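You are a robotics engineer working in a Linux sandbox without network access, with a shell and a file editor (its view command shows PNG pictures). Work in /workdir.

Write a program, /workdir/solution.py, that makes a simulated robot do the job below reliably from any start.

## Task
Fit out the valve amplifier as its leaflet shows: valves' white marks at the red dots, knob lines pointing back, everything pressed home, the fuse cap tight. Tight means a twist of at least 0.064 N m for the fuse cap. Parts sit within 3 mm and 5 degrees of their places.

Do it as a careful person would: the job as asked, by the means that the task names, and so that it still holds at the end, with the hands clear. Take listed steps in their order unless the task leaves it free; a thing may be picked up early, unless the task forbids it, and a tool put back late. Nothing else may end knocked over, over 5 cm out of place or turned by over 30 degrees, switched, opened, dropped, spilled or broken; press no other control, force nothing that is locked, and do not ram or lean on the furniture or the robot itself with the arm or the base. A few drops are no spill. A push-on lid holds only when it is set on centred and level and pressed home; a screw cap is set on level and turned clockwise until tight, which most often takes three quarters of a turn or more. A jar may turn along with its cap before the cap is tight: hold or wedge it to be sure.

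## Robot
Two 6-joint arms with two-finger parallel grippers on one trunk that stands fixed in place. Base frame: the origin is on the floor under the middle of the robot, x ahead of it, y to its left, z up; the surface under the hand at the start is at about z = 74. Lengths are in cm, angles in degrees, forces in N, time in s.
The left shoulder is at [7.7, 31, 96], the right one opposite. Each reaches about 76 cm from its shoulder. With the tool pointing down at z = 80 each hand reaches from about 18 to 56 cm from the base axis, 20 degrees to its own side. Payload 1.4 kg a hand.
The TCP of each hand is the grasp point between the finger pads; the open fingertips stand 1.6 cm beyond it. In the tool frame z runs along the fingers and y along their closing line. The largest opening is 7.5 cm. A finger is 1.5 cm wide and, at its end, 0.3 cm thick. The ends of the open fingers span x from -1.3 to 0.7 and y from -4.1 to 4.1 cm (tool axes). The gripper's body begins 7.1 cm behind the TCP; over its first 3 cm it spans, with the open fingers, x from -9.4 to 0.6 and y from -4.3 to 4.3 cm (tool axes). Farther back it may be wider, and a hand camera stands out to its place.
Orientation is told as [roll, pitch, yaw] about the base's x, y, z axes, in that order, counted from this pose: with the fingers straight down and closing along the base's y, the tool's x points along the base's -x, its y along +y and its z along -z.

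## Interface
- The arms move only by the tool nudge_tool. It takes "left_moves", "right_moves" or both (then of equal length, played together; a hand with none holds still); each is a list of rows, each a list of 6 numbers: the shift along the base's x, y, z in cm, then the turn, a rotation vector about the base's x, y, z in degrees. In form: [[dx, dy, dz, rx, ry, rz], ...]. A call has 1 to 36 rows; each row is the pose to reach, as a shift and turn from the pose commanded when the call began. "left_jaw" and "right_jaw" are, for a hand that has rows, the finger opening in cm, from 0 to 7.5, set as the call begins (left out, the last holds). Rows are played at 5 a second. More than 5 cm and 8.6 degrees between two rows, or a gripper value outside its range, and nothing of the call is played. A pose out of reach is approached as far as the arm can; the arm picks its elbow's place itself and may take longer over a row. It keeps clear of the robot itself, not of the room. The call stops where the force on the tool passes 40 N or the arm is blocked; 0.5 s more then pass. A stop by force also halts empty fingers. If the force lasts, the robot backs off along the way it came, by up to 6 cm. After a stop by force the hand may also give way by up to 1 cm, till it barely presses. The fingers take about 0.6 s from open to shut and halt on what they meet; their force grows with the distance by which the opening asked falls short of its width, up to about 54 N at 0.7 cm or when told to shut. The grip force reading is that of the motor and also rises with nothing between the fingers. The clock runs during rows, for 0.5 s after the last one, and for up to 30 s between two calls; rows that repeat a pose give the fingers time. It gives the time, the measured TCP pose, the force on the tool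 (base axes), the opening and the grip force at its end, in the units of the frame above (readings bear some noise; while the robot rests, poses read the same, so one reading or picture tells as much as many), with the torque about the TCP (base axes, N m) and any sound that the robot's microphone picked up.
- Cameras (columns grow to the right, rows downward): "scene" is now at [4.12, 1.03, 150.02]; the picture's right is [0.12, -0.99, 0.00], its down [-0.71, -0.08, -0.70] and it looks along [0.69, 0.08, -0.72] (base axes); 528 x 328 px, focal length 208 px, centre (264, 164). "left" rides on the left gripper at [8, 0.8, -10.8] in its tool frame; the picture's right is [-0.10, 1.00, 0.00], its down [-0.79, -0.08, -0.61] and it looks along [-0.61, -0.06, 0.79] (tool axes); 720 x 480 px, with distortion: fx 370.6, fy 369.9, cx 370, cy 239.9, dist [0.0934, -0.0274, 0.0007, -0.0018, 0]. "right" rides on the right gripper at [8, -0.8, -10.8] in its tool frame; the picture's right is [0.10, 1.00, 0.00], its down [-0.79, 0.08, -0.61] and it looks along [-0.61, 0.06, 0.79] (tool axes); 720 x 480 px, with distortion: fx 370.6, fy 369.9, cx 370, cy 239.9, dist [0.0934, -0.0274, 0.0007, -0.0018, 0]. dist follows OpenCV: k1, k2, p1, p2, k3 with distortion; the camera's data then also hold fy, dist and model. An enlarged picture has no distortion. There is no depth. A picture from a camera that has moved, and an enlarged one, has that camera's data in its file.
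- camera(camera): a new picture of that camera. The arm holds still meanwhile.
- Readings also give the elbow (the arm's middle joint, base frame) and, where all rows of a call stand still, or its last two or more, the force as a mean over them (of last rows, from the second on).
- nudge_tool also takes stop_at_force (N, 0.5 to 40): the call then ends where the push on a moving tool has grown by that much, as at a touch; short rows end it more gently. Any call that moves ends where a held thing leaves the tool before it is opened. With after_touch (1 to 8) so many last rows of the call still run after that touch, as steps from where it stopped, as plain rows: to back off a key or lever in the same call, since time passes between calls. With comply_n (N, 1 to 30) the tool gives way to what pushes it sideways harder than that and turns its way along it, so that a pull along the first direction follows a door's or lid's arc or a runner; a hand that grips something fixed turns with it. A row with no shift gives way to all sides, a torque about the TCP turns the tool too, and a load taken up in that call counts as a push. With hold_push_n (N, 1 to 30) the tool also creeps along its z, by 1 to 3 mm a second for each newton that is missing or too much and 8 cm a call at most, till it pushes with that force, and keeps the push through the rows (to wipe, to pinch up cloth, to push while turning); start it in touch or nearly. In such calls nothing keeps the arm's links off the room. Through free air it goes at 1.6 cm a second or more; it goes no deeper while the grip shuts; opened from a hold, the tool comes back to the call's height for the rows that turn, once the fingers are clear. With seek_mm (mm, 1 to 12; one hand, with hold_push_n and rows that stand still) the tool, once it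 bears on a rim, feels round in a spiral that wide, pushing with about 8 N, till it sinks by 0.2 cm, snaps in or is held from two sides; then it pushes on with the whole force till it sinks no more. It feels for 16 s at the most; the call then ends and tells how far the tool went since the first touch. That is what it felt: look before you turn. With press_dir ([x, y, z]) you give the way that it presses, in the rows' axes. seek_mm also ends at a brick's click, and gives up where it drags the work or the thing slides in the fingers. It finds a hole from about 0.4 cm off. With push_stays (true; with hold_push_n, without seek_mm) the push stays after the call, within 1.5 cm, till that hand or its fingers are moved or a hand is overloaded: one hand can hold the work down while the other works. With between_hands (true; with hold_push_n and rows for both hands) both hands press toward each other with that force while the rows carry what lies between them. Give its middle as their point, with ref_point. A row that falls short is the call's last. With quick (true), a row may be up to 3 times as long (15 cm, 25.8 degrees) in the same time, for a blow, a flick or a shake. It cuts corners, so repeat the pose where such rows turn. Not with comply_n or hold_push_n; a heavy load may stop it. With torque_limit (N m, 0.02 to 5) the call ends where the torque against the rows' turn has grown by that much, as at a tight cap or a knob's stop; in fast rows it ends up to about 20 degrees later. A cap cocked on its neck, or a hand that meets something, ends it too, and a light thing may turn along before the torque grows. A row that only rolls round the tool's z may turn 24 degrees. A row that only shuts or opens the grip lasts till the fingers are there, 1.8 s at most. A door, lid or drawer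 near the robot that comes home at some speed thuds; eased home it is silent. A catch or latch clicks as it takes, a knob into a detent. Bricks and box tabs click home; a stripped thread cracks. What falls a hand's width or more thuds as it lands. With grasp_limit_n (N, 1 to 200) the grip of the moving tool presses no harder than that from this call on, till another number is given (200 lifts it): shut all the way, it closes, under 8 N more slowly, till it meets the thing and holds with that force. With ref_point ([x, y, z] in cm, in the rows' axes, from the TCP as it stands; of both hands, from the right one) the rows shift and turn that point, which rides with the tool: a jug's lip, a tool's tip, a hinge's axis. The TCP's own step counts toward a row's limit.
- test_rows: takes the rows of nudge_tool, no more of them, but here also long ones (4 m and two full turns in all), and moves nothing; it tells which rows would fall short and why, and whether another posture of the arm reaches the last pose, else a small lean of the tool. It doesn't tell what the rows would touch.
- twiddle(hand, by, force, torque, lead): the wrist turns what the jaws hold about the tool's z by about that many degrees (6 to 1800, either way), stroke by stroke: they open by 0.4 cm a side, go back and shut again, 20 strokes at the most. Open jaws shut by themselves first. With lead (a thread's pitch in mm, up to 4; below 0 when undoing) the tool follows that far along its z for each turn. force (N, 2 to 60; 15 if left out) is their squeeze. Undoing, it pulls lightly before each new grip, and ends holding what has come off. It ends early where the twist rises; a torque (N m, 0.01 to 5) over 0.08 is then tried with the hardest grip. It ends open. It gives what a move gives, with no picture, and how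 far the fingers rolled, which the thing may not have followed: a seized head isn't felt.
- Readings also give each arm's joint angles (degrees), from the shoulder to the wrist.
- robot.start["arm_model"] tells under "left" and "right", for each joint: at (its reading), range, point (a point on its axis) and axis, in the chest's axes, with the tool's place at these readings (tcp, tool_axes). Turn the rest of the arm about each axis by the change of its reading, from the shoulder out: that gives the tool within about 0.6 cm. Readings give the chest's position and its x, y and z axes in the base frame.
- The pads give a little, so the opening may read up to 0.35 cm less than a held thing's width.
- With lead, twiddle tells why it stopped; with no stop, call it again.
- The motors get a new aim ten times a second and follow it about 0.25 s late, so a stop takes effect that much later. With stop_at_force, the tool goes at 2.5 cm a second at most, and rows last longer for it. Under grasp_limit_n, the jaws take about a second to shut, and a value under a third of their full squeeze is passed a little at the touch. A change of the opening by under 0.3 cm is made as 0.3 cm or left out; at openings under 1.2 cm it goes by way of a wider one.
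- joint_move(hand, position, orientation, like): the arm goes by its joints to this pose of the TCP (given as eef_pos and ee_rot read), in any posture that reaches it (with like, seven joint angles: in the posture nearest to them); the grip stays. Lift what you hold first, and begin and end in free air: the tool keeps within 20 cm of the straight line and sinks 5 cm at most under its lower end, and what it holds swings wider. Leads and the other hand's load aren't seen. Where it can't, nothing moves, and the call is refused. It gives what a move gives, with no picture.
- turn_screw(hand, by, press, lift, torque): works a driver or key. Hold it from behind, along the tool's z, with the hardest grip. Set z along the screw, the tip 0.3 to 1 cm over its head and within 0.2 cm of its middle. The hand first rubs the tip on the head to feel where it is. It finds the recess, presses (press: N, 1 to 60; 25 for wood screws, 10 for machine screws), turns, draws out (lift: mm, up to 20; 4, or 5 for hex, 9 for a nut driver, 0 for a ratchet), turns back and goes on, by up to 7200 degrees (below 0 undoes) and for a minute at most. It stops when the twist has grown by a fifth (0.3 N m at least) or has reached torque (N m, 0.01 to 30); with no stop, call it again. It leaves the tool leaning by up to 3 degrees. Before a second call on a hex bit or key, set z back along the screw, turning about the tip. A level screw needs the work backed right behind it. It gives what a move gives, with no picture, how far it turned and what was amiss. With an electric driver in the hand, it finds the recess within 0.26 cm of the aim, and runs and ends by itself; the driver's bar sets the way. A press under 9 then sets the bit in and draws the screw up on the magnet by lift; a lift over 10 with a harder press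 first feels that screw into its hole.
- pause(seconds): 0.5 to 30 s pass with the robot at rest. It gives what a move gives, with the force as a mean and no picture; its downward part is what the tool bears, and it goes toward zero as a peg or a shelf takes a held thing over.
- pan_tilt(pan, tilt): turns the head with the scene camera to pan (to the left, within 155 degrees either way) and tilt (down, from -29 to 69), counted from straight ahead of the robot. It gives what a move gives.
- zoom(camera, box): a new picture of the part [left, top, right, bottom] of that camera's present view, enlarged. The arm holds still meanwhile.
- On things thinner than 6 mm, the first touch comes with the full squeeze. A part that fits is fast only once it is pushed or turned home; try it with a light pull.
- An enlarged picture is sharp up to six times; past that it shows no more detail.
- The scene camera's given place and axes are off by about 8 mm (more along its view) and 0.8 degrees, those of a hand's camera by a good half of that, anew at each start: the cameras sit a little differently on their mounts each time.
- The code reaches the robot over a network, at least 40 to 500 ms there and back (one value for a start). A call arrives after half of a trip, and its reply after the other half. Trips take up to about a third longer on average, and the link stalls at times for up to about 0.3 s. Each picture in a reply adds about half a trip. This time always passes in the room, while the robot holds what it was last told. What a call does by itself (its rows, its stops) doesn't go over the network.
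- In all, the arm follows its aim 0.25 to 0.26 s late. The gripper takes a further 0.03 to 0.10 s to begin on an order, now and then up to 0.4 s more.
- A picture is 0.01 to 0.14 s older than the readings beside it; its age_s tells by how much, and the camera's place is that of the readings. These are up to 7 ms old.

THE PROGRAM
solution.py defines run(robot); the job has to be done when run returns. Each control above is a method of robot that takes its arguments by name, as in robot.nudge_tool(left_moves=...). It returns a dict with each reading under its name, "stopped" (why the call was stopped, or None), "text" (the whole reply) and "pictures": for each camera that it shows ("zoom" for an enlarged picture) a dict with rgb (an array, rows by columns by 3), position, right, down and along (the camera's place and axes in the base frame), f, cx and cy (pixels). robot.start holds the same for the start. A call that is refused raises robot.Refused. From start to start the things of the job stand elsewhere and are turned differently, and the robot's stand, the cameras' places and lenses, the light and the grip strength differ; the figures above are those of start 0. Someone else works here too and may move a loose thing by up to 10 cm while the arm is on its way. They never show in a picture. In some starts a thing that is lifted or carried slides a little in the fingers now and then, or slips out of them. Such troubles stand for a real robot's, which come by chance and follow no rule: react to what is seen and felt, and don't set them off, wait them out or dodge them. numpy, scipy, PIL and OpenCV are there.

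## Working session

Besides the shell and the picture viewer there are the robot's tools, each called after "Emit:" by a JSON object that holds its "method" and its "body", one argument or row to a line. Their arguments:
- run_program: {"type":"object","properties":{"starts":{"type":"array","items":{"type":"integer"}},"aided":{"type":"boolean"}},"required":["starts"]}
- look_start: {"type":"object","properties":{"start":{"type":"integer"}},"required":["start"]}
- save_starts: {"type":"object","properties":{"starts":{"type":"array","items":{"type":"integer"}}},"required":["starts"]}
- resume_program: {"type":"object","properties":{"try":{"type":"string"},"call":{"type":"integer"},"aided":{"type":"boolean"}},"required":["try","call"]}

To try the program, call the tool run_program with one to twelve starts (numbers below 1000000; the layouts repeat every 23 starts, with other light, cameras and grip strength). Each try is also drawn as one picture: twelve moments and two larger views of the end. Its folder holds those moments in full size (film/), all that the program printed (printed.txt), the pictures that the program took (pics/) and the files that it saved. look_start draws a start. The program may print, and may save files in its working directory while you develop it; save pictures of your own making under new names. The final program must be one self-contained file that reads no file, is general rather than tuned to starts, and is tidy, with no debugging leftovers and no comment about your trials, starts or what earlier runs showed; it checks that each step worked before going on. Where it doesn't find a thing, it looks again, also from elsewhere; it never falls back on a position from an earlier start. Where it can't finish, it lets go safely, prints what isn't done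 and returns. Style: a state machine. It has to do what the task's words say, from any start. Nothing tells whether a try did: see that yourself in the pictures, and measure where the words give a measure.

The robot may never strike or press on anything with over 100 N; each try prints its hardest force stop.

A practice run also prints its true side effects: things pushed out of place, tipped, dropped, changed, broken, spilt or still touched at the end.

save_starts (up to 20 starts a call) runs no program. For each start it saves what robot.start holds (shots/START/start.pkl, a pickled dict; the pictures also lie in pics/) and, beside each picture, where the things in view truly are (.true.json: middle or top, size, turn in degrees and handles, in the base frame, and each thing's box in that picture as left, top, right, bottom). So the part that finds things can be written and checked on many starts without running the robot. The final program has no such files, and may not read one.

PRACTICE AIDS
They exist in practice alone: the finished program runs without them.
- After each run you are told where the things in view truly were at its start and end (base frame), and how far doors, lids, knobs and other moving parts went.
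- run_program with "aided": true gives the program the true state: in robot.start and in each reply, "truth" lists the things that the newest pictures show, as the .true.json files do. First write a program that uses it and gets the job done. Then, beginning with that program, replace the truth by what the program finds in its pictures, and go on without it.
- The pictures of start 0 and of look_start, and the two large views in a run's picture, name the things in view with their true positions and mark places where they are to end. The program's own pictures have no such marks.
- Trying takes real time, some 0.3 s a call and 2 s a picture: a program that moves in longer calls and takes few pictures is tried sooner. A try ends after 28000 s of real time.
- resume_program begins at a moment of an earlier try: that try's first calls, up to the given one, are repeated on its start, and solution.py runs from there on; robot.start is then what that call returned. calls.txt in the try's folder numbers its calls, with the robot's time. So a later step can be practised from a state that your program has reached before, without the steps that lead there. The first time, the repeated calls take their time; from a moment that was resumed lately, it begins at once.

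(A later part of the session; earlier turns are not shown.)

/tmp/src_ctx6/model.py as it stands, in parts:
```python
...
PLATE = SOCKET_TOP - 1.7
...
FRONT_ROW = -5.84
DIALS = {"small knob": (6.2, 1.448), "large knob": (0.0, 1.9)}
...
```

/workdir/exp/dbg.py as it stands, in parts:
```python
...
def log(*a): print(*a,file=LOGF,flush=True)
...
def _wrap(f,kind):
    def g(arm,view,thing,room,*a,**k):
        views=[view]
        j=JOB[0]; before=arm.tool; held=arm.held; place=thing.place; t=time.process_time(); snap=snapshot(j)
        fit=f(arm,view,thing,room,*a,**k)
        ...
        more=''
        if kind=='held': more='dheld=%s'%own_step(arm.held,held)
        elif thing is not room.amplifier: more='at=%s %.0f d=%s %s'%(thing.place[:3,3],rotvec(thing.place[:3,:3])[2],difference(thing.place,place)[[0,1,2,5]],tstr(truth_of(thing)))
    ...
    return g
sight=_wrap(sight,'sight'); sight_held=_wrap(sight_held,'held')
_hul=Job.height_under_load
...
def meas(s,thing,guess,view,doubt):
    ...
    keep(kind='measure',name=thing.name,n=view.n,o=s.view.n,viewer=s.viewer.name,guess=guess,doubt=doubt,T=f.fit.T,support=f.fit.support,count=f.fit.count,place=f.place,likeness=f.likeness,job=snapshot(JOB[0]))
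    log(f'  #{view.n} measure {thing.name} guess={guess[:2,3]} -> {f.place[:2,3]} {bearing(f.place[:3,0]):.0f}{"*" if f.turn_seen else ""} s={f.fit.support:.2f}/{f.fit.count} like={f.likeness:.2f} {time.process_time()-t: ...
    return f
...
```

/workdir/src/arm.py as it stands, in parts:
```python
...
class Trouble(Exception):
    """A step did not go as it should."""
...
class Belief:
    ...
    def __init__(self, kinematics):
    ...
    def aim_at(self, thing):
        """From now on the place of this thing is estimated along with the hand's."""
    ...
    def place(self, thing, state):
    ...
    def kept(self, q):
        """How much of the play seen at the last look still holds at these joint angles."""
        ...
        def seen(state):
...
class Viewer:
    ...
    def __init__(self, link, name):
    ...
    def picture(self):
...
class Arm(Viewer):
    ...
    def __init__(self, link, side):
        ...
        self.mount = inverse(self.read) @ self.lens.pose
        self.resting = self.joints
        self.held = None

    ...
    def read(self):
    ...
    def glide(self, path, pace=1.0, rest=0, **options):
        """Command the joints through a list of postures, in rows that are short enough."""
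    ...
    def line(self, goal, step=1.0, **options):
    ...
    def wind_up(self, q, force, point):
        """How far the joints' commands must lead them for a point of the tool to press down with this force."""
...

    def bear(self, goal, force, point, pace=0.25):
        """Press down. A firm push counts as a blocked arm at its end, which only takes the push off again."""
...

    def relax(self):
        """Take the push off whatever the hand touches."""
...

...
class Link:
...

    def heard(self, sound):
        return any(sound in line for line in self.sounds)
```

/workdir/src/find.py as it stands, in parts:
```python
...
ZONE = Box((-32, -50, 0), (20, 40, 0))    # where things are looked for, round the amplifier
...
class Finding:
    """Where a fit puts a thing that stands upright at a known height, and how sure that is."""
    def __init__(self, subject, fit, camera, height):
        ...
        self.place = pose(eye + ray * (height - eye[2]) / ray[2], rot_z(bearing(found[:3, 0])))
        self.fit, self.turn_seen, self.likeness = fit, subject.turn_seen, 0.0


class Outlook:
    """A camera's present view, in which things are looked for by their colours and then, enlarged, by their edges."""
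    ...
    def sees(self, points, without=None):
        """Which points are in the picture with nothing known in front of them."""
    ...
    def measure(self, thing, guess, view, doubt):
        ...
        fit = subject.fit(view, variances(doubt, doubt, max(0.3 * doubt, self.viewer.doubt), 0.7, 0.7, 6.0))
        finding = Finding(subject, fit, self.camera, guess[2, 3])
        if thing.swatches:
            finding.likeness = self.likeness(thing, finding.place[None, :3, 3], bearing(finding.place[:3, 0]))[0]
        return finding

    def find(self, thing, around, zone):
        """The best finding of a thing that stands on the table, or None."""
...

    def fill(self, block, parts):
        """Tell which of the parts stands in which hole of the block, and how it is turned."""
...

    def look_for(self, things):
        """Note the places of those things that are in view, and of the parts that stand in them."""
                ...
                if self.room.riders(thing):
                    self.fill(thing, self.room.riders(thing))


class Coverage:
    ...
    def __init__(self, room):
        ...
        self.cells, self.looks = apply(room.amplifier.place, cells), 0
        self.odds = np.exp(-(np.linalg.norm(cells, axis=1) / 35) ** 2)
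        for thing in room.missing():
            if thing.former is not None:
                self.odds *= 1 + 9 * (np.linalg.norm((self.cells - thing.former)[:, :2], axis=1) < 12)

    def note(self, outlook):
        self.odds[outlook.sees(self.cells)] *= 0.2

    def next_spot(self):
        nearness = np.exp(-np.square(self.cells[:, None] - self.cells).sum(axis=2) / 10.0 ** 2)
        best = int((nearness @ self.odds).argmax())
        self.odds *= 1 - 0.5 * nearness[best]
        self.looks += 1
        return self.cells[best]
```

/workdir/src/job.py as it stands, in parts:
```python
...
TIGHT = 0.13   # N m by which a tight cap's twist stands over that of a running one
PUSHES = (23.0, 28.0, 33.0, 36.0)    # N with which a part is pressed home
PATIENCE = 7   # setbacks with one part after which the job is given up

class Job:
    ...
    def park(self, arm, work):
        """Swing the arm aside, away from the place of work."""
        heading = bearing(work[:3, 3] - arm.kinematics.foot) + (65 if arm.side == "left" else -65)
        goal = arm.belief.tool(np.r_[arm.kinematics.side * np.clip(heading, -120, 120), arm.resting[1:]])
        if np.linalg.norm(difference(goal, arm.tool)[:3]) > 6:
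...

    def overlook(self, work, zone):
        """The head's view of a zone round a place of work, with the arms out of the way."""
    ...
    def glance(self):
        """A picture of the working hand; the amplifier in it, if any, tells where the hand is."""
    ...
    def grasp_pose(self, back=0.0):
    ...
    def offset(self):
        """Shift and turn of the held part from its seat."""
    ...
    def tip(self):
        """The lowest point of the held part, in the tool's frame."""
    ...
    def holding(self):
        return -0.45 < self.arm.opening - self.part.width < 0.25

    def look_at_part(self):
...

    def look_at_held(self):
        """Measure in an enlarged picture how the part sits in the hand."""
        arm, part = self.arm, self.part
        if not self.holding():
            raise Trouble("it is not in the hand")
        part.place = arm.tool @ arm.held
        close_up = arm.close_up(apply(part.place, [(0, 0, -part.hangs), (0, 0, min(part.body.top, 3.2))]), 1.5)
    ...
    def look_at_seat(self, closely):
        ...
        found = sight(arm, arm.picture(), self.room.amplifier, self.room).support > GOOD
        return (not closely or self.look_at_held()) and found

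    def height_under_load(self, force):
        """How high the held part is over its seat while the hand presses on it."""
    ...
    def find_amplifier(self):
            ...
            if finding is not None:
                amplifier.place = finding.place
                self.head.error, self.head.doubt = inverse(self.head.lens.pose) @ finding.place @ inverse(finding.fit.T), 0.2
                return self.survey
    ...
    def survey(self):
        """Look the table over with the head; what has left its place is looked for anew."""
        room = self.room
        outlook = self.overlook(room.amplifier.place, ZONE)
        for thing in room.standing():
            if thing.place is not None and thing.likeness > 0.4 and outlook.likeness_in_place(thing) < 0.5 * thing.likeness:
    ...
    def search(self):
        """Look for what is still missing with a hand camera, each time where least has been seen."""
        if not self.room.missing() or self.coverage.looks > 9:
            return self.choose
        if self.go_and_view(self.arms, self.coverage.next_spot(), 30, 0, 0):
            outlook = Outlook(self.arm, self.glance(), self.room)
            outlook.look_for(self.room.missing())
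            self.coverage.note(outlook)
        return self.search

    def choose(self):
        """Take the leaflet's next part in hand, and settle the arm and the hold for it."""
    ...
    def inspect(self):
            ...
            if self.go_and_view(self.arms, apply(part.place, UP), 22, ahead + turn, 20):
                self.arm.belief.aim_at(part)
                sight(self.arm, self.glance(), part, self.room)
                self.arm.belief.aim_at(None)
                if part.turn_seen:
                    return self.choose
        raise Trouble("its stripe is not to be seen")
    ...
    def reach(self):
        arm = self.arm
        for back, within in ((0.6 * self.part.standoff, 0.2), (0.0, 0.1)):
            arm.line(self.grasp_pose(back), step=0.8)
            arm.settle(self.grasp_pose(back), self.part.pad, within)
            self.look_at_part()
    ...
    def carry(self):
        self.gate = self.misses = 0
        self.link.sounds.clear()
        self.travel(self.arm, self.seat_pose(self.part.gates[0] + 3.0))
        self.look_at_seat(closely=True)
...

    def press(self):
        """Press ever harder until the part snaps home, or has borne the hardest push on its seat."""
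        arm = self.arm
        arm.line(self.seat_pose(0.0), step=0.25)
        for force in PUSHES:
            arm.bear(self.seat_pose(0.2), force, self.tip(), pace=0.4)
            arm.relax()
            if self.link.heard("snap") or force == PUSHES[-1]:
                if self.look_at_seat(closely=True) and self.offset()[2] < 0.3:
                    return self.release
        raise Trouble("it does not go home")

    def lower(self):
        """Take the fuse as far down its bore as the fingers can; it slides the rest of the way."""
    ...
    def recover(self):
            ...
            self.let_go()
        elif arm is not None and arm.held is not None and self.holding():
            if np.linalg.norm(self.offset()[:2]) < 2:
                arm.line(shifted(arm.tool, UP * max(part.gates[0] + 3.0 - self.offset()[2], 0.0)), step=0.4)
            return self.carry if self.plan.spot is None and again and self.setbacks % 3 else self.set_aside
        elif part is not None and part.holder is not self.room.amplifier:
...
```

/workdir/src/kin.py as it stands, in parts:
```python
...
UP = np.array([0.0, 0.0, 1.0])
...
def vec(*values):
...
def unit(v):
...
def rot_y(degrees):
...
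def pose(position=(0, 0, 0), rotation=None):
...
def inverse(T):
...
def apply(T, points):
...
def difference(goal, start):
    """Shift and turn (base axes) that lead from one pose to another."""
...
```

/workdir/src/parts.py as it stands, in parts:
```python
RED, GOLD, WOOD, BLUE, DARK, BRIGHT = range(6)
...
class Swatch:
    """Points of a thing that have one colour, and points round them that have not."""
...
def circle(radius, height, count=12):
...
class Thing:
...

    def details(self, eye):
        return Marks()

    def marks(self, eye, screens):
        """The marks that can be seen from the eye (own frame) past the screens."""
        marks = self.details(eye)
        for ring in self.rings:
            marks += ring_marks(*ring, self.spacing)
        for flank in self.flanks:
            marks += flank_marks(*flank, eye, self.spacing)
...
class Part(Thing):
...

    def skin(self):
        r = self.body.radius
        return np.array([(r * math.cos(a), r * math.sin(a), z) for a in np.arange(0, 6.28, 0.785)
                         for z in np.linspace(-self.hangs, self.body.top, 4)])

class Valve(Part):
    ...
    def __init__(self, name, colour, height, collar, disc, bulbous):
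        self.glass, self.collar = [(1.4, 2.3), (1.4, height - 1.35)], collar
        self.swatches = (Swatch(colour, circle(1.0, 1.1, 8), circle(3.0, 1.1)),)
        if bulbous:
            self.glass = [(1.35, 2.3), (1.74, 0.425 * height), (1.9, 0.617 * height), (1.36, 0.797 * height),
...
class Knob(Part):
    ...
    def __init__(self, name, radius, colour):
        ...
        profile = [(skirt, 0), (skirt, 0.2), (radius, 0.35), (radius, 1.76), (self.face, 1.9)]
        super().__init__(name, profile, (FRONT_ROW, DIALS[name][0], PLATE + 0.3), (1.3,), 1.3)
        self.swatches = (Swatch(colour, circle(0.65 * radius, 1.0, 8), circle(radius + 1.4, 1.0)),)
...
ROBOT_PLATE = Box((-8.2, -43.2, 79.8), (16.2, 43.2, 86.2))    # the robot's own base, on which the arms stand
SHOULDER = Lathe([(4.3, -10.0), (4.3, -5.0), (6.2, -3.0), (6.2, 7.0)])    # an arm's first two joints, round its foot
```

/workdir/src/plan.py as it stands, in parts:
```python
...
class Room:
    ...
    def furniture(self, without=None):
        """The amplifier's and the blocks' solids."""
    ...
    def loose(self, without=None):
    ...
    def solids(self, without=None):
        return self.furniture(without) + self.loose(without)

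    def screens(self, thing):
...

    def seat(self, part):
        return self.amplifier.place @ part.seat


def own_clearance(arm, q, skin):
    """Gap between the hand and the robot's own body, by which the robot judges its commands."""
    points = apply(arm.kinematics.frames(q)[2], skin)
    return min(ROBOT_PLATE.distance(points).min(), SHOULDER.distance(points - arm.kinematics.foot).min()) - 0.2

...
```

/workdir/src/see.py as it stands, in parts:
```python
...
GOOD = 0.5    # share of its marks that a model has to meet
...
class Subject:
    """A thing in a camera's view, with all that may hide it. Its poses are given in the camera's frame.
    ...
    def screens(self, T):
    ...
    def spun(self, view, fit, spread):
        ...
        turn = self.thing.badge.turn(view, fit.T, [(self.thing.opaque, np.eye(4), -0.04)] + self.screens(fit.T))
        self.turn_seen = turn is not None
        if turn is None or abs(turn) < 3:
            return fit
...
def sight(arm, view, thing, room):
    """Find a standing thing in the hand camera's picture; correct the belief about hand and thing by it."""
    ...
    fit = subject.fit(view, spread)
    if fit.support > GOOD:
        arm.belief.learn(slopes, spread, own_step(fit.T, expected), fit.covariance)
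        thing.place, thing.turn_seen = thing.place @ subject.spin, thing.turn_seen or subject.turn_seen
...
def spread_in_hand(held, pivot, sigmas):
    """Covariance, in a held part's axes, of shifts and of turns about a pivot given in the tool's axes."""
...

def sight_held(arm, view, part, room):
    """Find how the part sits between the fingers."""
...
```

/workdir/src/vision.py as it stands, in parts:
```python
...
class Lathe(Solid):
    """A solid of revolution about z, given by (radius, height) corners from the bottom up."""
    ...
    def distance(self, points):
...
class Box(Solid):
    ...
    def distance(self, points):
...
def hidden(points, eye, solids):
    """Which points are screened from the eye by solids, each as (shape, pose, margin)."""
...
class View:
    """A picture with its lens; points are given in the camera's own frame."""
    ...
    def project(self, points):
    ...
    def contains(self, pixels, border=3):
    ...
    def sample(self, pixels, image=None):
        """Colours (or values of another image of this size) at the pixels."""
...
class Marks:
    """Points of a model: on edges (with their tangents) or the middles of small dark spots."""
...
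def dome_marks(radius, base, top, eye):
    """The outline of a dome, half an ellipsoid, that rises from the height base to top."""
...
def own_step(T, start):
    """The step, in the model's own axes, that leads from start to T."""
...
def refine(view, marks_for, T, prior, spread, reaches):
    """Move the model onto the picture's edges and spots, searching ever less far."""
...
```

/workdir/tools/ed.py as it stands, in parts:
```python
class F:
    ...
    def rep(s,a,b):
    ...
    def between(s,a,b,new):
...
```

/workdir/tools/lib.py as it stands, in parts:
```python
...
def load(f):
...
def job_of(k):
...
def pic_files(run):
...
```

```bash
cd /workdir && cp -r src bak/src_034 && python3 - <<'E'
exec(open('tools/ed.py').read())
# ---- parts
f=F('src/parts.py')
f.rep('''    def details(self, eye):
        return Marks()

    def marks(self, eye, screens):
        """The marks that can be seen''','''    def details(self, eye):
        return Marks()

    def match(self, view, T, screens):
        """1 if the picture shows that this thing and not one of a like shape is at T, -1 if another, 0 if unsure."""
        return 1

    def marks(self, eye, screens):
        """The marks that can be seen''')
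f.rep('''        self.glass, self.collar = [(1.4, 2.3), (1.4, height - 1.35)], collar
        self.swatches = (Swatch(colour, circle(1.0, 1.1, 8), circle(3.0, 1.1)),)
''','''        self.glass, self.collar, self.colour = [(1.4, 2.3), (1.4, height - 1.35)], collar, colour
''')
f.rep('''    def details(self, eye):
        marks = dome_marks(''','''    def match(self, view, T, screens):
        """Valves are told apart by the colour of their collars."""
        eye, points = inverse(T)[:3, 3], np.concatenate([circle(1.46, z, 36) for z in (0.6, 1.0, 1.4)])
        points = points[(unit(eye - points) * unit(points * (1, 1, 0))).sum(axis=1) > 0.2]
        pixels = view.project(apply(T, points[~hidden(points, eye, screens)]))
        pixels = pixels[view.contains(pixels)]
        if len(pixels) < 18:
            return 0
        red, green, blue = np.log(np.median(view.sample(pixels), axis=0) + 6)
        shown = {RED: red > green + 0.65, BLUE: blue > green + 0.15, DARK: blue < green < red < green + 0.5}
        return 1 if shown[self.colour] else -int(any(shown.values()))

    def details(self, eye):
        marks = dome_marks(''')
f.rep('''super().__init__(name, profile, (FRONT_ROW, DIALS[name][0], PLATE + 0.3), (1.3,), 1.3)''','''super().__init__(name, profile, (FRONT_ROW, DIALS[name][0], PLATE + 0.3), (1.3,), 1.4)''')
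f.rep('''    def skin(self):
        r = self.body.radius
        return np.array([(r * math.cos(a), r * math.sin(a), z) for a in np.arange(0, 6.28, 0.785)
                         for z in np.linspace(-self.hangs, self.body.top, 4)])''','''    def skin(self):
        """Points round the part, with room below it for a slide in the fingers."""
        return np.concatenate([circle(self.body.radius, z, 8) for z in np.linspace(-self.hangs - 1.0, self.body.top, 5)])''')
f.rep('''SHOULDER = Lathe(''','''WALLS = (Box((-90, -70, -10), (40, -59, 80)), Box((25, -70, 0), (40, 70, 30)))    # side wall and leaflets, from the amplifier
SHOULDER = Lathe(''')

# ---- see
f=F('src/see.py')
f.rep('''        self.turn_seen = turn is not None
''','''        self.turn_seen = turn is not None and self.thing.match(view, fit.T, self.screens(fit.T)) > 0
''')
f.between('def sight_held(',None,'''def held_spread(held, part):
    return spread_in_hand(held, vec(*part.pad), vec(0.25, 0.08, 0.25, 1.5, 2.5, 1.5))


def sight_slid(arm, view, part, room):
    """Look for the held part wherever it may have slid or swung to between the fingers."""
    subject, pad = Subject(part, inverse(arm.mount) @ arm.held, arm, room), pose(part.pad)
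    gripped = apply(inverse(arm.held), part.pad)[2]
    slides = [slide for slide in 0.3 * np.arange(-10, 6) if 0 < gripped - slide < part.body.top + 1.2]

    def trial(slide, swing):
        held = pad @ pose(rotation=rot_y(swing)) @ inverse(pad) @ arm.held @ pose((0, 0, slide))
        start = inverse(arm.mount) @ held
        fit = refine(view, subject.marks, start, start, held_spread(held, part), (0.2, 0.12, 0.07, 0.05))
        return fit.support * min(1.0, fit.count / 50) + 0.06 * (slide == swing == 0), fit

    trials = [trial(slide, 0) for slide in {0.0, *slides}]
    if max(score for score, _ in trials) < 0.6:
        trials += [trial(slide, swing) for slide in slides for swing in (-20, -10, 10, 20)]
    fit = max(trials, key=lambda trial: trial[0])[1]
    step = own_step(fit.T, subject.expected)
    if fit.support > GOOD and (abs(step[2]) > 0.25 or np.linalg.norm(step[3:5]) > 5):
        arm.held = arm.mount @ fit.T
    return fit


def sight_held(arm, view, part, room):
    """Measure how the part sits between the fingers."""
    expected, spread = inverse(arm.mount) @ arm.held, held_spread(arm.held, part)
    subject = Subject(part, expected, arm, room)
    fit = subject.fit(view, spread)
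    if fit.support > GOOD:
        arm.held = arm.mount @ refine(view, subject.marks, fit.T, expected, spread, (0.04, 0.025, 0.025)).T @ subject.spin
    return fit
''')

# ---- find
f=F('src/find.py')
f.rep('''        self.fit, self.turn_seen, self.likeness = fit, subject.turn_seen, 0.0
''','''        self.fit, self.turn_seen, self.likeness, self.match = fit, subject.turn_seen, 0.0, 0
''')
f.rep('''        finding = Finding(subject, fit, self.camera, guess[2, 3])
''','''        finding = Finding(subject, fit, self.camera, guess[2, 3])
        finding.match = thing.match(view, subject.expected, subject.screens(subject.expected))
''')
f.between('    def fill(self','    def look_for(','''    def fill(self, block):
        """Tell in which holes of the block those of its parts stand that are not yet known, and how they are turned."""
        riders = self.room.riders(block)
        parts = [part for part in riders if not part.turn_seen]
        holes = [block.place @ pose((x, y, riders[0].stands)) for x, y in block.holes]
        holes = [hole for hole in holes
                 if all(np.linalg.norm((part.place - hole)[:2, 3]) > 2 for part in riders if part.turn_seen)]
        for part in parts:
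            part.place = None
        view = self.close_up(parts[0], holes)
        findings = [[self.measure(part, hole, view, 0.12) for hole in holes] for part in parts]
        order = max(itertools.permutations(range(len(holes)), len(parts)),
                    key=lambda order: math.fsum(row[k].fit.support + 0.5 * row[k].match for row, k in zip(findings, order)))
        for part, k in zip(parts, order):
            part.place = holes[k]
        for part in parts:
            finding = self.measure(part, part.place, view, 0.12)
            part.place[:3, :3], part.turn_seen = finding.place[:3, :3], finding.turn_seen

''')
f.rep('''                    self.fill(thing, self.room.riders(thing))''','''                    self.fill(thing)''')
f.rep('''        self.odds = np.exp(-(np.linalg.norm(cells, axis=1) / 35) ** 2)
''','''        self.odds = np.exp(-(np.linalg.norm(cells, axis=1) / 35) ** 2)
        self.odds[ROBOT_PLATE.distance(self.cells * (1, 1, 0) + UP * ROBOT_PLATE.middle[2]) < 0.5] *= 0.05
''')
f.rep('''        self.odds[outlook.sees(self.cells)] *= 0.2
''','''        self.odds[outlook.sees(self.cells)] *= 0.2
        self.looks += 1
''')
f.rep('''        best = int((nearness @ self.odds).argmax())
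        self.odds *= 1 - 0.5 * nearness[best]
        self.looks += 1
''','''        best = int((self.odds * (nearness @ self.odds)).argmax())
        self.odds *= 1 - 0.5 * nearness[best]
        self.looks += 0.25
''')

# ---- plan
f=F('src/plan.py')
f.rep('''        return self.furniture(without) + self.loose(without)
''','''        walls = [(wall, self.amplifier.place) for wall in WALLS if self.amplifier.place is not None]
        return self.furniture(without) + self.loose(without) + walls
''')
f.rep('''    def seat(self, part):
        return self.amplifier.place @ part.seat
''','''    def seat(self, part):
        return self.amplifier.place @ part.seat

    def place_amplifier(self, place):
        self.amplifier.place = place
        for part in self.riders(self.amplifier):
            part.place = self.seat(part)
''')

# ---- arm
f=F('src/arm.py')
f.rep('''        self.resting = self.joints
''','')
f.between('    def bear(self','    def relax(','''    def bear(self, force, point):
        """Press a point of the tool down. The robot ends so firm a push as a stop, which takes the push off again."""
        try:
            self.glide([self.joints + self.wind_up(self.joints, force, point)], pace=1.25, rest=1)
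        except Stopped:
            pass

''')
f.rep('''    def heard(self, sound):
        return any(sound in line for line in self.sounds)''','''    def snapped(self):
        """Whether a part has been heard to snap home, and not to pop out again."""
        heard = " ".join(self.sounds)
        return heard.rfind("snap") > heard.rfind("pop")''')

# ---- job
f=F('src/job.py')
f.rep('''PUSHES = (23.0, 28.0, 33.0, 36.0)''','''PUSHES = (25.0, 31.0, 37.0, 37.0)''')
f.rep('''PATIENCE = 7 ''','''FOLDED = (0.0, 102.0, 78.0, 90.0, 0.0)    # joint angles of a parked arm, from the shoulder on
PATIENCE = 7 ''')
f.rep('''np.clip(heading, -120, 120), arm.resting[1:]])''','''np.clip(heading, -120, 120), FOLDED])''')
f.rep('''"""Swing the arm aside, away from the place of work."""''','''"""Fold the arm and swing it aside, away from the place of work."""''')
f.rep('''        return -0.45 < self.arm.opening - self.part.width < 0.25
''','''        """Whether the fingers are on the part, which may have slid to where it is thinner."""
        width = self.part.width
        return min(width - 0.45, 0.6 * width) < self.arm.opening < 2 * self.part.body.radius + 0.25
''')
f.between('    def look_at_held(','    def height_under_load','''    def look_at_held(self, view):
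        """Find the part in the hand, and measure in an enlarged picture how it sits there."""
        arm, part = self.arm, self.part
        if not self.holding():
            raise Trouble("it is not in the hand")
        sight_slid(arm, view, part, self.room)
        part.place = arm.tool @ arm.held
        close_up = arm.close_up(apply(part.place, [(0, 0, -part.hangs), (0, 0, min(part.body.top, 3.2))]), 1.5)
        return sight_held(arm, close_up, part, self.room).support > GOOD

    def look_at_seat(self, closely):
        """Measure the amplifier and, when looking closely, the held part too."""
        arm, view = self.arm, self.arm.picture()
        self.part.place = arm.tool @ arm.held
        found = sight(arm, view, self.room.amplifier, self.room).support > GOOD
        return (not closely or self.look_at_held(view)) and found

''')
f.rep('''                amplifier.place = finding.place
''','''                self.room.place_amplifier(finding.place)
''')
f.rep('''        room = self.room
        outlook = self.overlook(room.amplifier.place, ZONE)
''','''        room, amplifier = self.room, self.room.amplifier
        outlook = self.overlook(amplifier.place, ZONE)
        finding = outlook.measure(amplifier, amplifier.place, outlook.close_up(amplifier, [amplifier.place]), 0.3)
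        if finding.fit.support < GOOD:
            return self.find_amplifier
        if np.linalg.norm(difference(finding.place, amplifier.place) * (1, 1, 1, 0, 0, 0.25)) > 0.6:
            room.place_amplifier(finding.place)
        if self.arm is not None and self.arm.held is not None:
            return self.carry
''')
f.rep('''self.coverage.looks > 9:''','''self.coverage.looks > 14:''')
f.rep('''                self.arm.belief.aim_at(part)
                sight(self.arm, self.glance(), part, self.room)
                self.arm.belief.aim_at(None)
''','''                outlook = Outlook(self.arm, self.glance(), self.room)
                if part.holder is None:
                    outlook.look_for([part])
                else:
                    outlook.fill(part.holder)
''')
f.rep('''        for back, within in ((0.6 * self.part.standoff, 0.2), (0.0, 0.1)):
            arm.line(self.grasp_pose(back), step=0.8)
''','''        for back, step, within in ((0.6 * self.part.standoff, 0.8, 0.2), (0.0, 0.3, 0.1)):
            arm.line(self.grasp_pose(back), step=step)
''')
f.rep('''        if not self.holding():
            raise Trouble("the fingers did not close on it")
        arm.belief.aim_at(None)''','''        if not -0.45 < arm.opening - part.width < 0.25:
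            raise Trouble("the fingers did not close on it")
        arm.belief.aim_at(None)''')
f.rep('''        self.look_at_held()
        self.glance()
''','''        self.look_at_held(self.glance())
''')
f.between('    def press(self','    def lower(','''    def press(self):
        """Press ever harder until the part snaps home, or has borne the hardest push on its seat."""
        for force in PUSHES:
            self.arm.bear(force, self.tip())
            self.arm.relax()
            if self.link.snapped():
                return self.release
        if self.look_at_seat(closely=True) and self.offset()[2] < 0.2:
            return self.release
        raise Trouble("it does not go home")

''')
f.rep('''                if fit.support > GOOD:
                    part.holder''','''                if self.link.snapped() or fit.support > GOOD and abs(off[2]) < 0.25:
                    part.holder''')
f.rep('''            return self.carry if self.plan.spot is None and again and self.setbacks % 3 else self.set_aside''','''            return self.survey if self.plan.spot is None and again and self.setbacks % 3 else self.set_aside''')
f.rep('''        elif arm is not None and arm.held is not None and self.holding():
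''','''        elif arm is not None and arm.held is not None and self.holding():
            if self.link.snapped():
                return self.release
''')
f.rep('''        self.gate = self.misses = 0
        self.link.sounds.clear()
''','''        self.gate = self.misses = 0
''')
f.rep('''        arm.belief.aim_at(None)
        self.origin''','''        arm.belief.aim_at(None)
        self.link.sounds.clear()
        self.origin''')
f=F('exp/dbg.py')
f.rep('''sight=_wrap(sight,'sight'); sight_held=_wrap(sight_held,'held')''','''sight=_wrap(sight,'sight'); sight_held=_wrap(sight_held,'held'); sight_slid=_wrap(sight_slid,'slid')''')
f.rep("if kind=='held': more","if kind in('held','slid'): more")
f.rep('''like={f.likeness:.2f} ''','''like={f.likeness:.2f} m={f.match} ''')
E
cat > /tmp/a.py <<'E'
exec(open('/workdir/tools/lib.py').read())
for run in sorted(glob.glob('runs/034*')):
    F=pic_files(run); K=kept(run); seen={}
    for k in K:
        if k['kind']!='held' or k['ns'][0]-1 not in F: continue
        seen[k['name']]=seen.get(k['name'],0)+1
        if seen[k['name']]>3: continue
        j=job_of(k); arm=j.arms[k['side']=='right']; part=j.part; v=View(load(F[k['ns'][0]-1])); out=[]
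        if v.focal[0]>400: continue
        h0=arm.held; t=time.time()
        for d in (0,0.7,1.5):
            if d>part.body.top-part.grip_height+1: continue
            arm.held=h0@pose((0,0,d)); fit=sight_slid(arm,v,part,j.room); s=own_step(arm.held,h0)
            out.append('%.2f/%d %+.2f'%(fit.support,fit.count,s[2])+('' if np.linalg.norm(s[3:5])<4 else ' SW'))
        print(run[-2:],k['ns'][0],k['name'],'|'.join(out),'%.1fs'%((time.time()-t)/len(out)))
E
python3 /tmp/a.py > /tmp/o.txt; awk '{bad=0; n=split($0,a,/[| ]/); for(i=1;i<=n;i++) if(a[i]~/^[+-][0-9]/ && (a[i]+0>0.3||a[i]+0<-0.3)) bad=1; if(bad||/SW/) print}' /tmp/o.txt; wc -l /tmp/o.txt; shuf -n 12 /tmp/o.txt
```

```text
46 328 fuse 0.62/135 +0.31|0.73/123 +0.13 0.2s
50 73 rectifier 0.52/351 +0.28 SW|0.51/363 +0.35 SW|0.51/379 +0.28 SW 2.9s
50 96 output R 0.43/407 +0.00|0.52/429 +0.43 SW|0.44/428 +1.50 2.9s
50 272 shield 0.94/167 +0.00|0.72/159 +1.28|0.94/167 -0.03 0.4s
53 121 output R 0.59/381 +0.00|0.56/413 +0.06 SW|0.56/411 -0.03 2.2s
53 249 shield 0.85/178 +0.00|0.76/167 +0.98|0.85/178 -0.01 0.3s
53 255 shield 0.87/177 +0.00|0.80/167 +1.25|0.87/177 -0.03 0.3s
57 262 shield 0.83/182 -1.83|0.83/182 -1.83|0.54/78 +2.24 0.8s
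57 268 shield 0.83/182 -1.95|0.83/182 -1.95|0.55/74 +2.41 0.8s
57 281 shield 0.92/182 -1.98|0.92/182 -1.98|0.65/69 +3.00 0.4s
57 541 fuse 0.67/118 +0.00|0.60/87 +0.70 0.2s
120 /tmp/o.txt
67 249 driver 0.66/314 +0.00|0.68/325 -0.07|0.64/339 -0.06 0.5s
57 262 shield 0.83/182 -1.83|0.83/182 -1.83|0.54/78 +2.24 0.8s
46 149 output L 0.72/395 +0.00|0.66/412 +0.10|0.68/428 +0.02 0.6s
50 202 driver 0.69/381 +0.00|0.65/382 +0.05|0.69/381 +0.01 0.6s
53 305 fuse 0.75/120 +0.00|0.75/120 +0.09 0.2s
50 253 shield 0.96/166 +0.00|0.96/166 +0.02|0.96/166 +0.02 0.4s
57 786 small knob 0.84/147 +0.00|0.84/147 -0.04|0.84/147 -0.04 0.2s
46 66 rectifier 0.68/353 +0.00|0.61/358 +0.04|0.63/378 +0.03 0.6s
57 834 large knob 0.95/223 +0.00|0.95/223 -0.02|0.95/223 -0.02 0.3s
67 173 output L 0.59/382 +0.00|0.66/384 -0.18|0.59/382 -0.15 1.3s
46 48 rectifier 0.70/377 +0.00|0.64/379 +0.08|0.70/377 +0.00 0.6s
57 113 rectifier 0.66/354 +0.00|0.62/360 -0.17|0.62/373 -0.04 0.5s
```

```bash
cd /workdir && ls && wc -l src/*.py
```

```text
__pycache__
b.sh
bak
exp
mk.sh
pics
runs
shots
solution.py
src
start0
tools
view
   307 src/arm.py
   148 src/find.py
   439 src/job.py
   153 src/kin.py
     2 src/main.py
    60 src/model.py
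   246 src/parts.py
   265 src/plan.py
   146 src/see.py
   368 src/vision.py
  2134 total
```

```bash
cd /workdir && cat src/see.py
```

```text
# ------------------------------------------------------ measuring from near by

GOOD = 0.5    # share of its marks that a model has to meet


def calibrate_mount(arm, view):
    """Find where the hand camera truly sits from the open fingers in its picture."""
    T, marks = inverse(arm.mount), finger_marks(arm.opening)
    depths = [shifted(T, (0, 0, d)) for d in np.arange(-1.6, 1.7, 0.2)]
    starts = search(view, marks, T, disc(1.6, 0.08, arm.mount[:3, 0], arm.mount[:3, 1]), depths, 0.08, 3)
    spread = variances(1, 1, 1, 0.4, 0.4, 0.4)
    best = max((refine(view, lambda _: marks, start, start, spread, (0.2, 0.12, 0.08, 0.05, 0.05)) for start in starts),
               key=lambda fit: fit.support)
    if best.support > 0.75:
        arm.mount = inverse(best.T)
    return best.support > 0.75


def moved_screens(T, screens):
    return [(shape, T @ at, margin) for shape, at, margin in screens]


class Subject:
    """A thing in a camera's view, with all that may hide it. Its poses are given in the camera's frame.

    A round thing may prove to be turned about its axis; that spin is kept apart from the fitted pose."""

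    def __init__(self, thing, expected, viewer, room):
        self.thing, self.expected, self.spin, self.turn_seen = thing, expected, np.eye(4), False
        self.fixed = moved_screens(inverse(viewer.camera @ expected), room.screens(thing))
        self.hand = viewer.hand(0.07 if thing in room.parts else 0.15)

    def screens(self, T):
        return moved_screens(inverse(self.spin), self.fixed + moved_screens(inverse(T), self.hand))

    def marks(self, T):
        return self.thing.marks(inverse(T @ self.spin)[:3, 3], self.screens(T)).moved(self.spin)

    def fit(self, view, spread):
        """Fit from the expected pose; where that is poor, search as far round it as it is in doubt."""
        expected, doubt = self.expected, math.sqrt(np.linalg.eigvalsh(spread[:3, :3])[-1])
        fits = [refine(view, self.marks, expected, expected, spread, (0.3, 0.2, 0.12, 0.07, 0.05))]
        if fits[0].support < 0.75:
            grain = float(np.clip(doubt / 3, 0.06, 0.2))
            heights = math.sqrt(spread[2, 2]) * (np.linspace(-1.5, 1.5, 5) if doubt > 0.4 else vec(-1.5, 0, 1.5))
            turns = math.sqrt(spread[5, 5]) * np.linspace(-2, 2, 7) if self.thing.angular else (0,)
            variants = [expected @ pose((0, 0, z), rot_z(turn)) for turn in turns for z in heights]
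            reaches = [reach for reach in (0.5, 0.4, 0.3, 0.2, 0.12, 0.07, 0.05) if reach <= 2.5 * grain + 0.06]
            for start in search(view, self.marks(expected), expected, disc(min(3 * doubt + 0.4, 4.5), grain), variants, grain, 3):
                fits.append(refine(view, self.marks, start, expected, spread, reaches))
        return self.spun(view, max(fits, key=lambda fit: fit.merit), spread)

    def spun(self, view, fit, spread):
        """The fit once more, if the thing's stripe lies elsewhere than the fit has it."""
        if self.thing.badge is None or fit.support < GOOD:
            return fit
        turn = self.thing.badge.turn(view, fit.T, [(self.thing.opaque, np.eye(4), -0.04)] + self.screens(fit.T))
        self.turn_seen = turn is not None and self.thing.match(view, fit.T, self.screens(fit.T)) > 0
        if turn is None or abs(turn) < 3:
            return fit
        drift = own_step(fit.T, self.expected)[5]
        self.spin = pose(rotation=rot_z(turn + drift))
        return refine(view, self.marks, fit.T @ pose(rotation=rot_z(-drift)), self.expected, spread, (0.07, 0.05))


def in_sight(viewer, thing, room):
    """The share of a standing thing's marks that the camera should see from where it is."""
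    T = inverse(viewer.camera) @ thing.place
    marks = visible_marks(viewer.lens, T, Subject(thing, T, viewer, room).marks(T))
    return len(marks) / len(thing.marks(inverse(T)[:3, 3], []))


def sight(arm, view, thing, room):
    """Find a standing thing in the hand camera's picture; correct the belief about hand and thing by it."""
    expected, slopes = arm.belief.expect(arm.joints, arm.mount, thing)
    spread = slopes @ arm.belief.covariance @ slopes.T
    if thing is room.amplifier:
        spread += variances(0.02, 0.02, 0.02, 0.05, 0.05, 0.05)
    else:
        ray = np.r_[0.008 * inverse(expected)[:3, 3], 0, 0, 0]
        spread += variances(0.03, 0.03, 0.03, 1.5, 1.5, 1.0) + np.outer(ray, ray)
    subject = Subject(thing, expected, arm, room)
    fit = subject.fit(view, spread)
    if fit.support > GOOD:
        arm.belief.learn(slopes, spread, own_step(fit.T, expected), fit.covariance)
        thing.place, thing.turn_seen = thing.place @ subject.spin, thing.turn_seen or subject.turn_seen
    return fit


def sight_seated(arm, view, part, room):
    """Find a part on its seat: the fit, and its shift and turn from there."""
    expected = inverse(arm.camera) @ room.seat(part)
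    subject = Subject(part, expected, arm, room)
    fit = subject.fit(view, variances(0.05, 0.05, 0.3, 0.5, 0.5, 4.0))
    return fit, own_step(fit.T @ subject.spin, expected)


def spread_in_hand(held, pivot, sigmas):
    """Covariance, in a held part's axes, of shifts and of turns about a pivot given in the tool's axes."""
    R, slopes = held[:3, :3], np.eye(6)
    slopes[:3, 3:] = np.radians(np.cross(np.eye(3), held[:3, 3] - pivot)).T
    slopes = np.vstack([R.T @ slopes[:3], R.T @ slopes[3:]]) * sigmas
    return slopes @ slopes.T


def sight_bent(arm, view, room, force):
    """Find the amplifier while a push bends the arm, which teaches nothing about the arm at rest."""
    expected = inverse(arm.camera) @ room.amplifier.place
    spread = spread_in_hand(arm.mount @ expected, np.zeros(3), (1 + force / 5) * vec(0.12, 0.12, 0.12, 0.4, 0.4, 0.4))
    return Subject(room.amplifier, expected, arm, room).fit(view, spread)


def held_spread(held, part):
    return spread_in_hand(held, vec(*part.pad), vec(0.25, 0.08, 0.25, 1.5, 2.5, 1.5))


def sight_slid(arm, view, part, room):
    """Look for the held part wherever it may have slid or swung to between the fingers."""
    subject, pad = Subject(part, inverse(arm.mount) @ arm.held, arm, room), pose(part.pad)
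    gripped = apply(inverse(arm.held), part.pad)[2]
    slides = [slide for slide in 0.3 * np.arange(-10, 6) if 0 < gripped - slide < part.body.top + 1.2]

    def trial(slide, swing):
        held = pad @ pose(rotation=rot_y(swing)) @ inverse(pad) @ arm.held @ pose((0, 0, slide))
        start = inverse(arm.mount) @ held
        fit = refine(view, subject.marks, start, start, held_spread(held, part), (0.2, 0.12, 0.07, 0.05))
        return fit.support * min(1.0, fit.count / 50) + 0.06 * (slide == swing == 0), fit

    trials = [trial(slide, 0) for slide in {0.0, *slides}]
    if max(score for score, _ in trials) < 0.6:
        trials += [trial(slide, swing) for slide in slides for swing in (-20, -10, 10, 20)]
    fit = max(trials, key=lambda trial: trial[0])[1]
    step = own_step(fit.T, subject.expected)
    if fit.support > GOOD and (abs(step[2]) > 0.25 or np.linalg.norm(step[3:5]) > 5):
        arm.held = arm.mount @ fit.T
    return fit


def sight_held(arm, view, part, room):
    """Measure how the part sits between the fingers."""
    expected, spread = inverse(arm.mount) @ arm.held, held_spread(arm.held, part)
    subject = Subject(part, expected, arm, room)
    fit = subject.fit(view, spread)
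    if fit.support > GOOD:
        arm.held = arm.mount @ refine(view, subject.marks, fit.T, expected, spread, (0.04, 0.025, 0.025)).T @ subject.spin
    return fit
```

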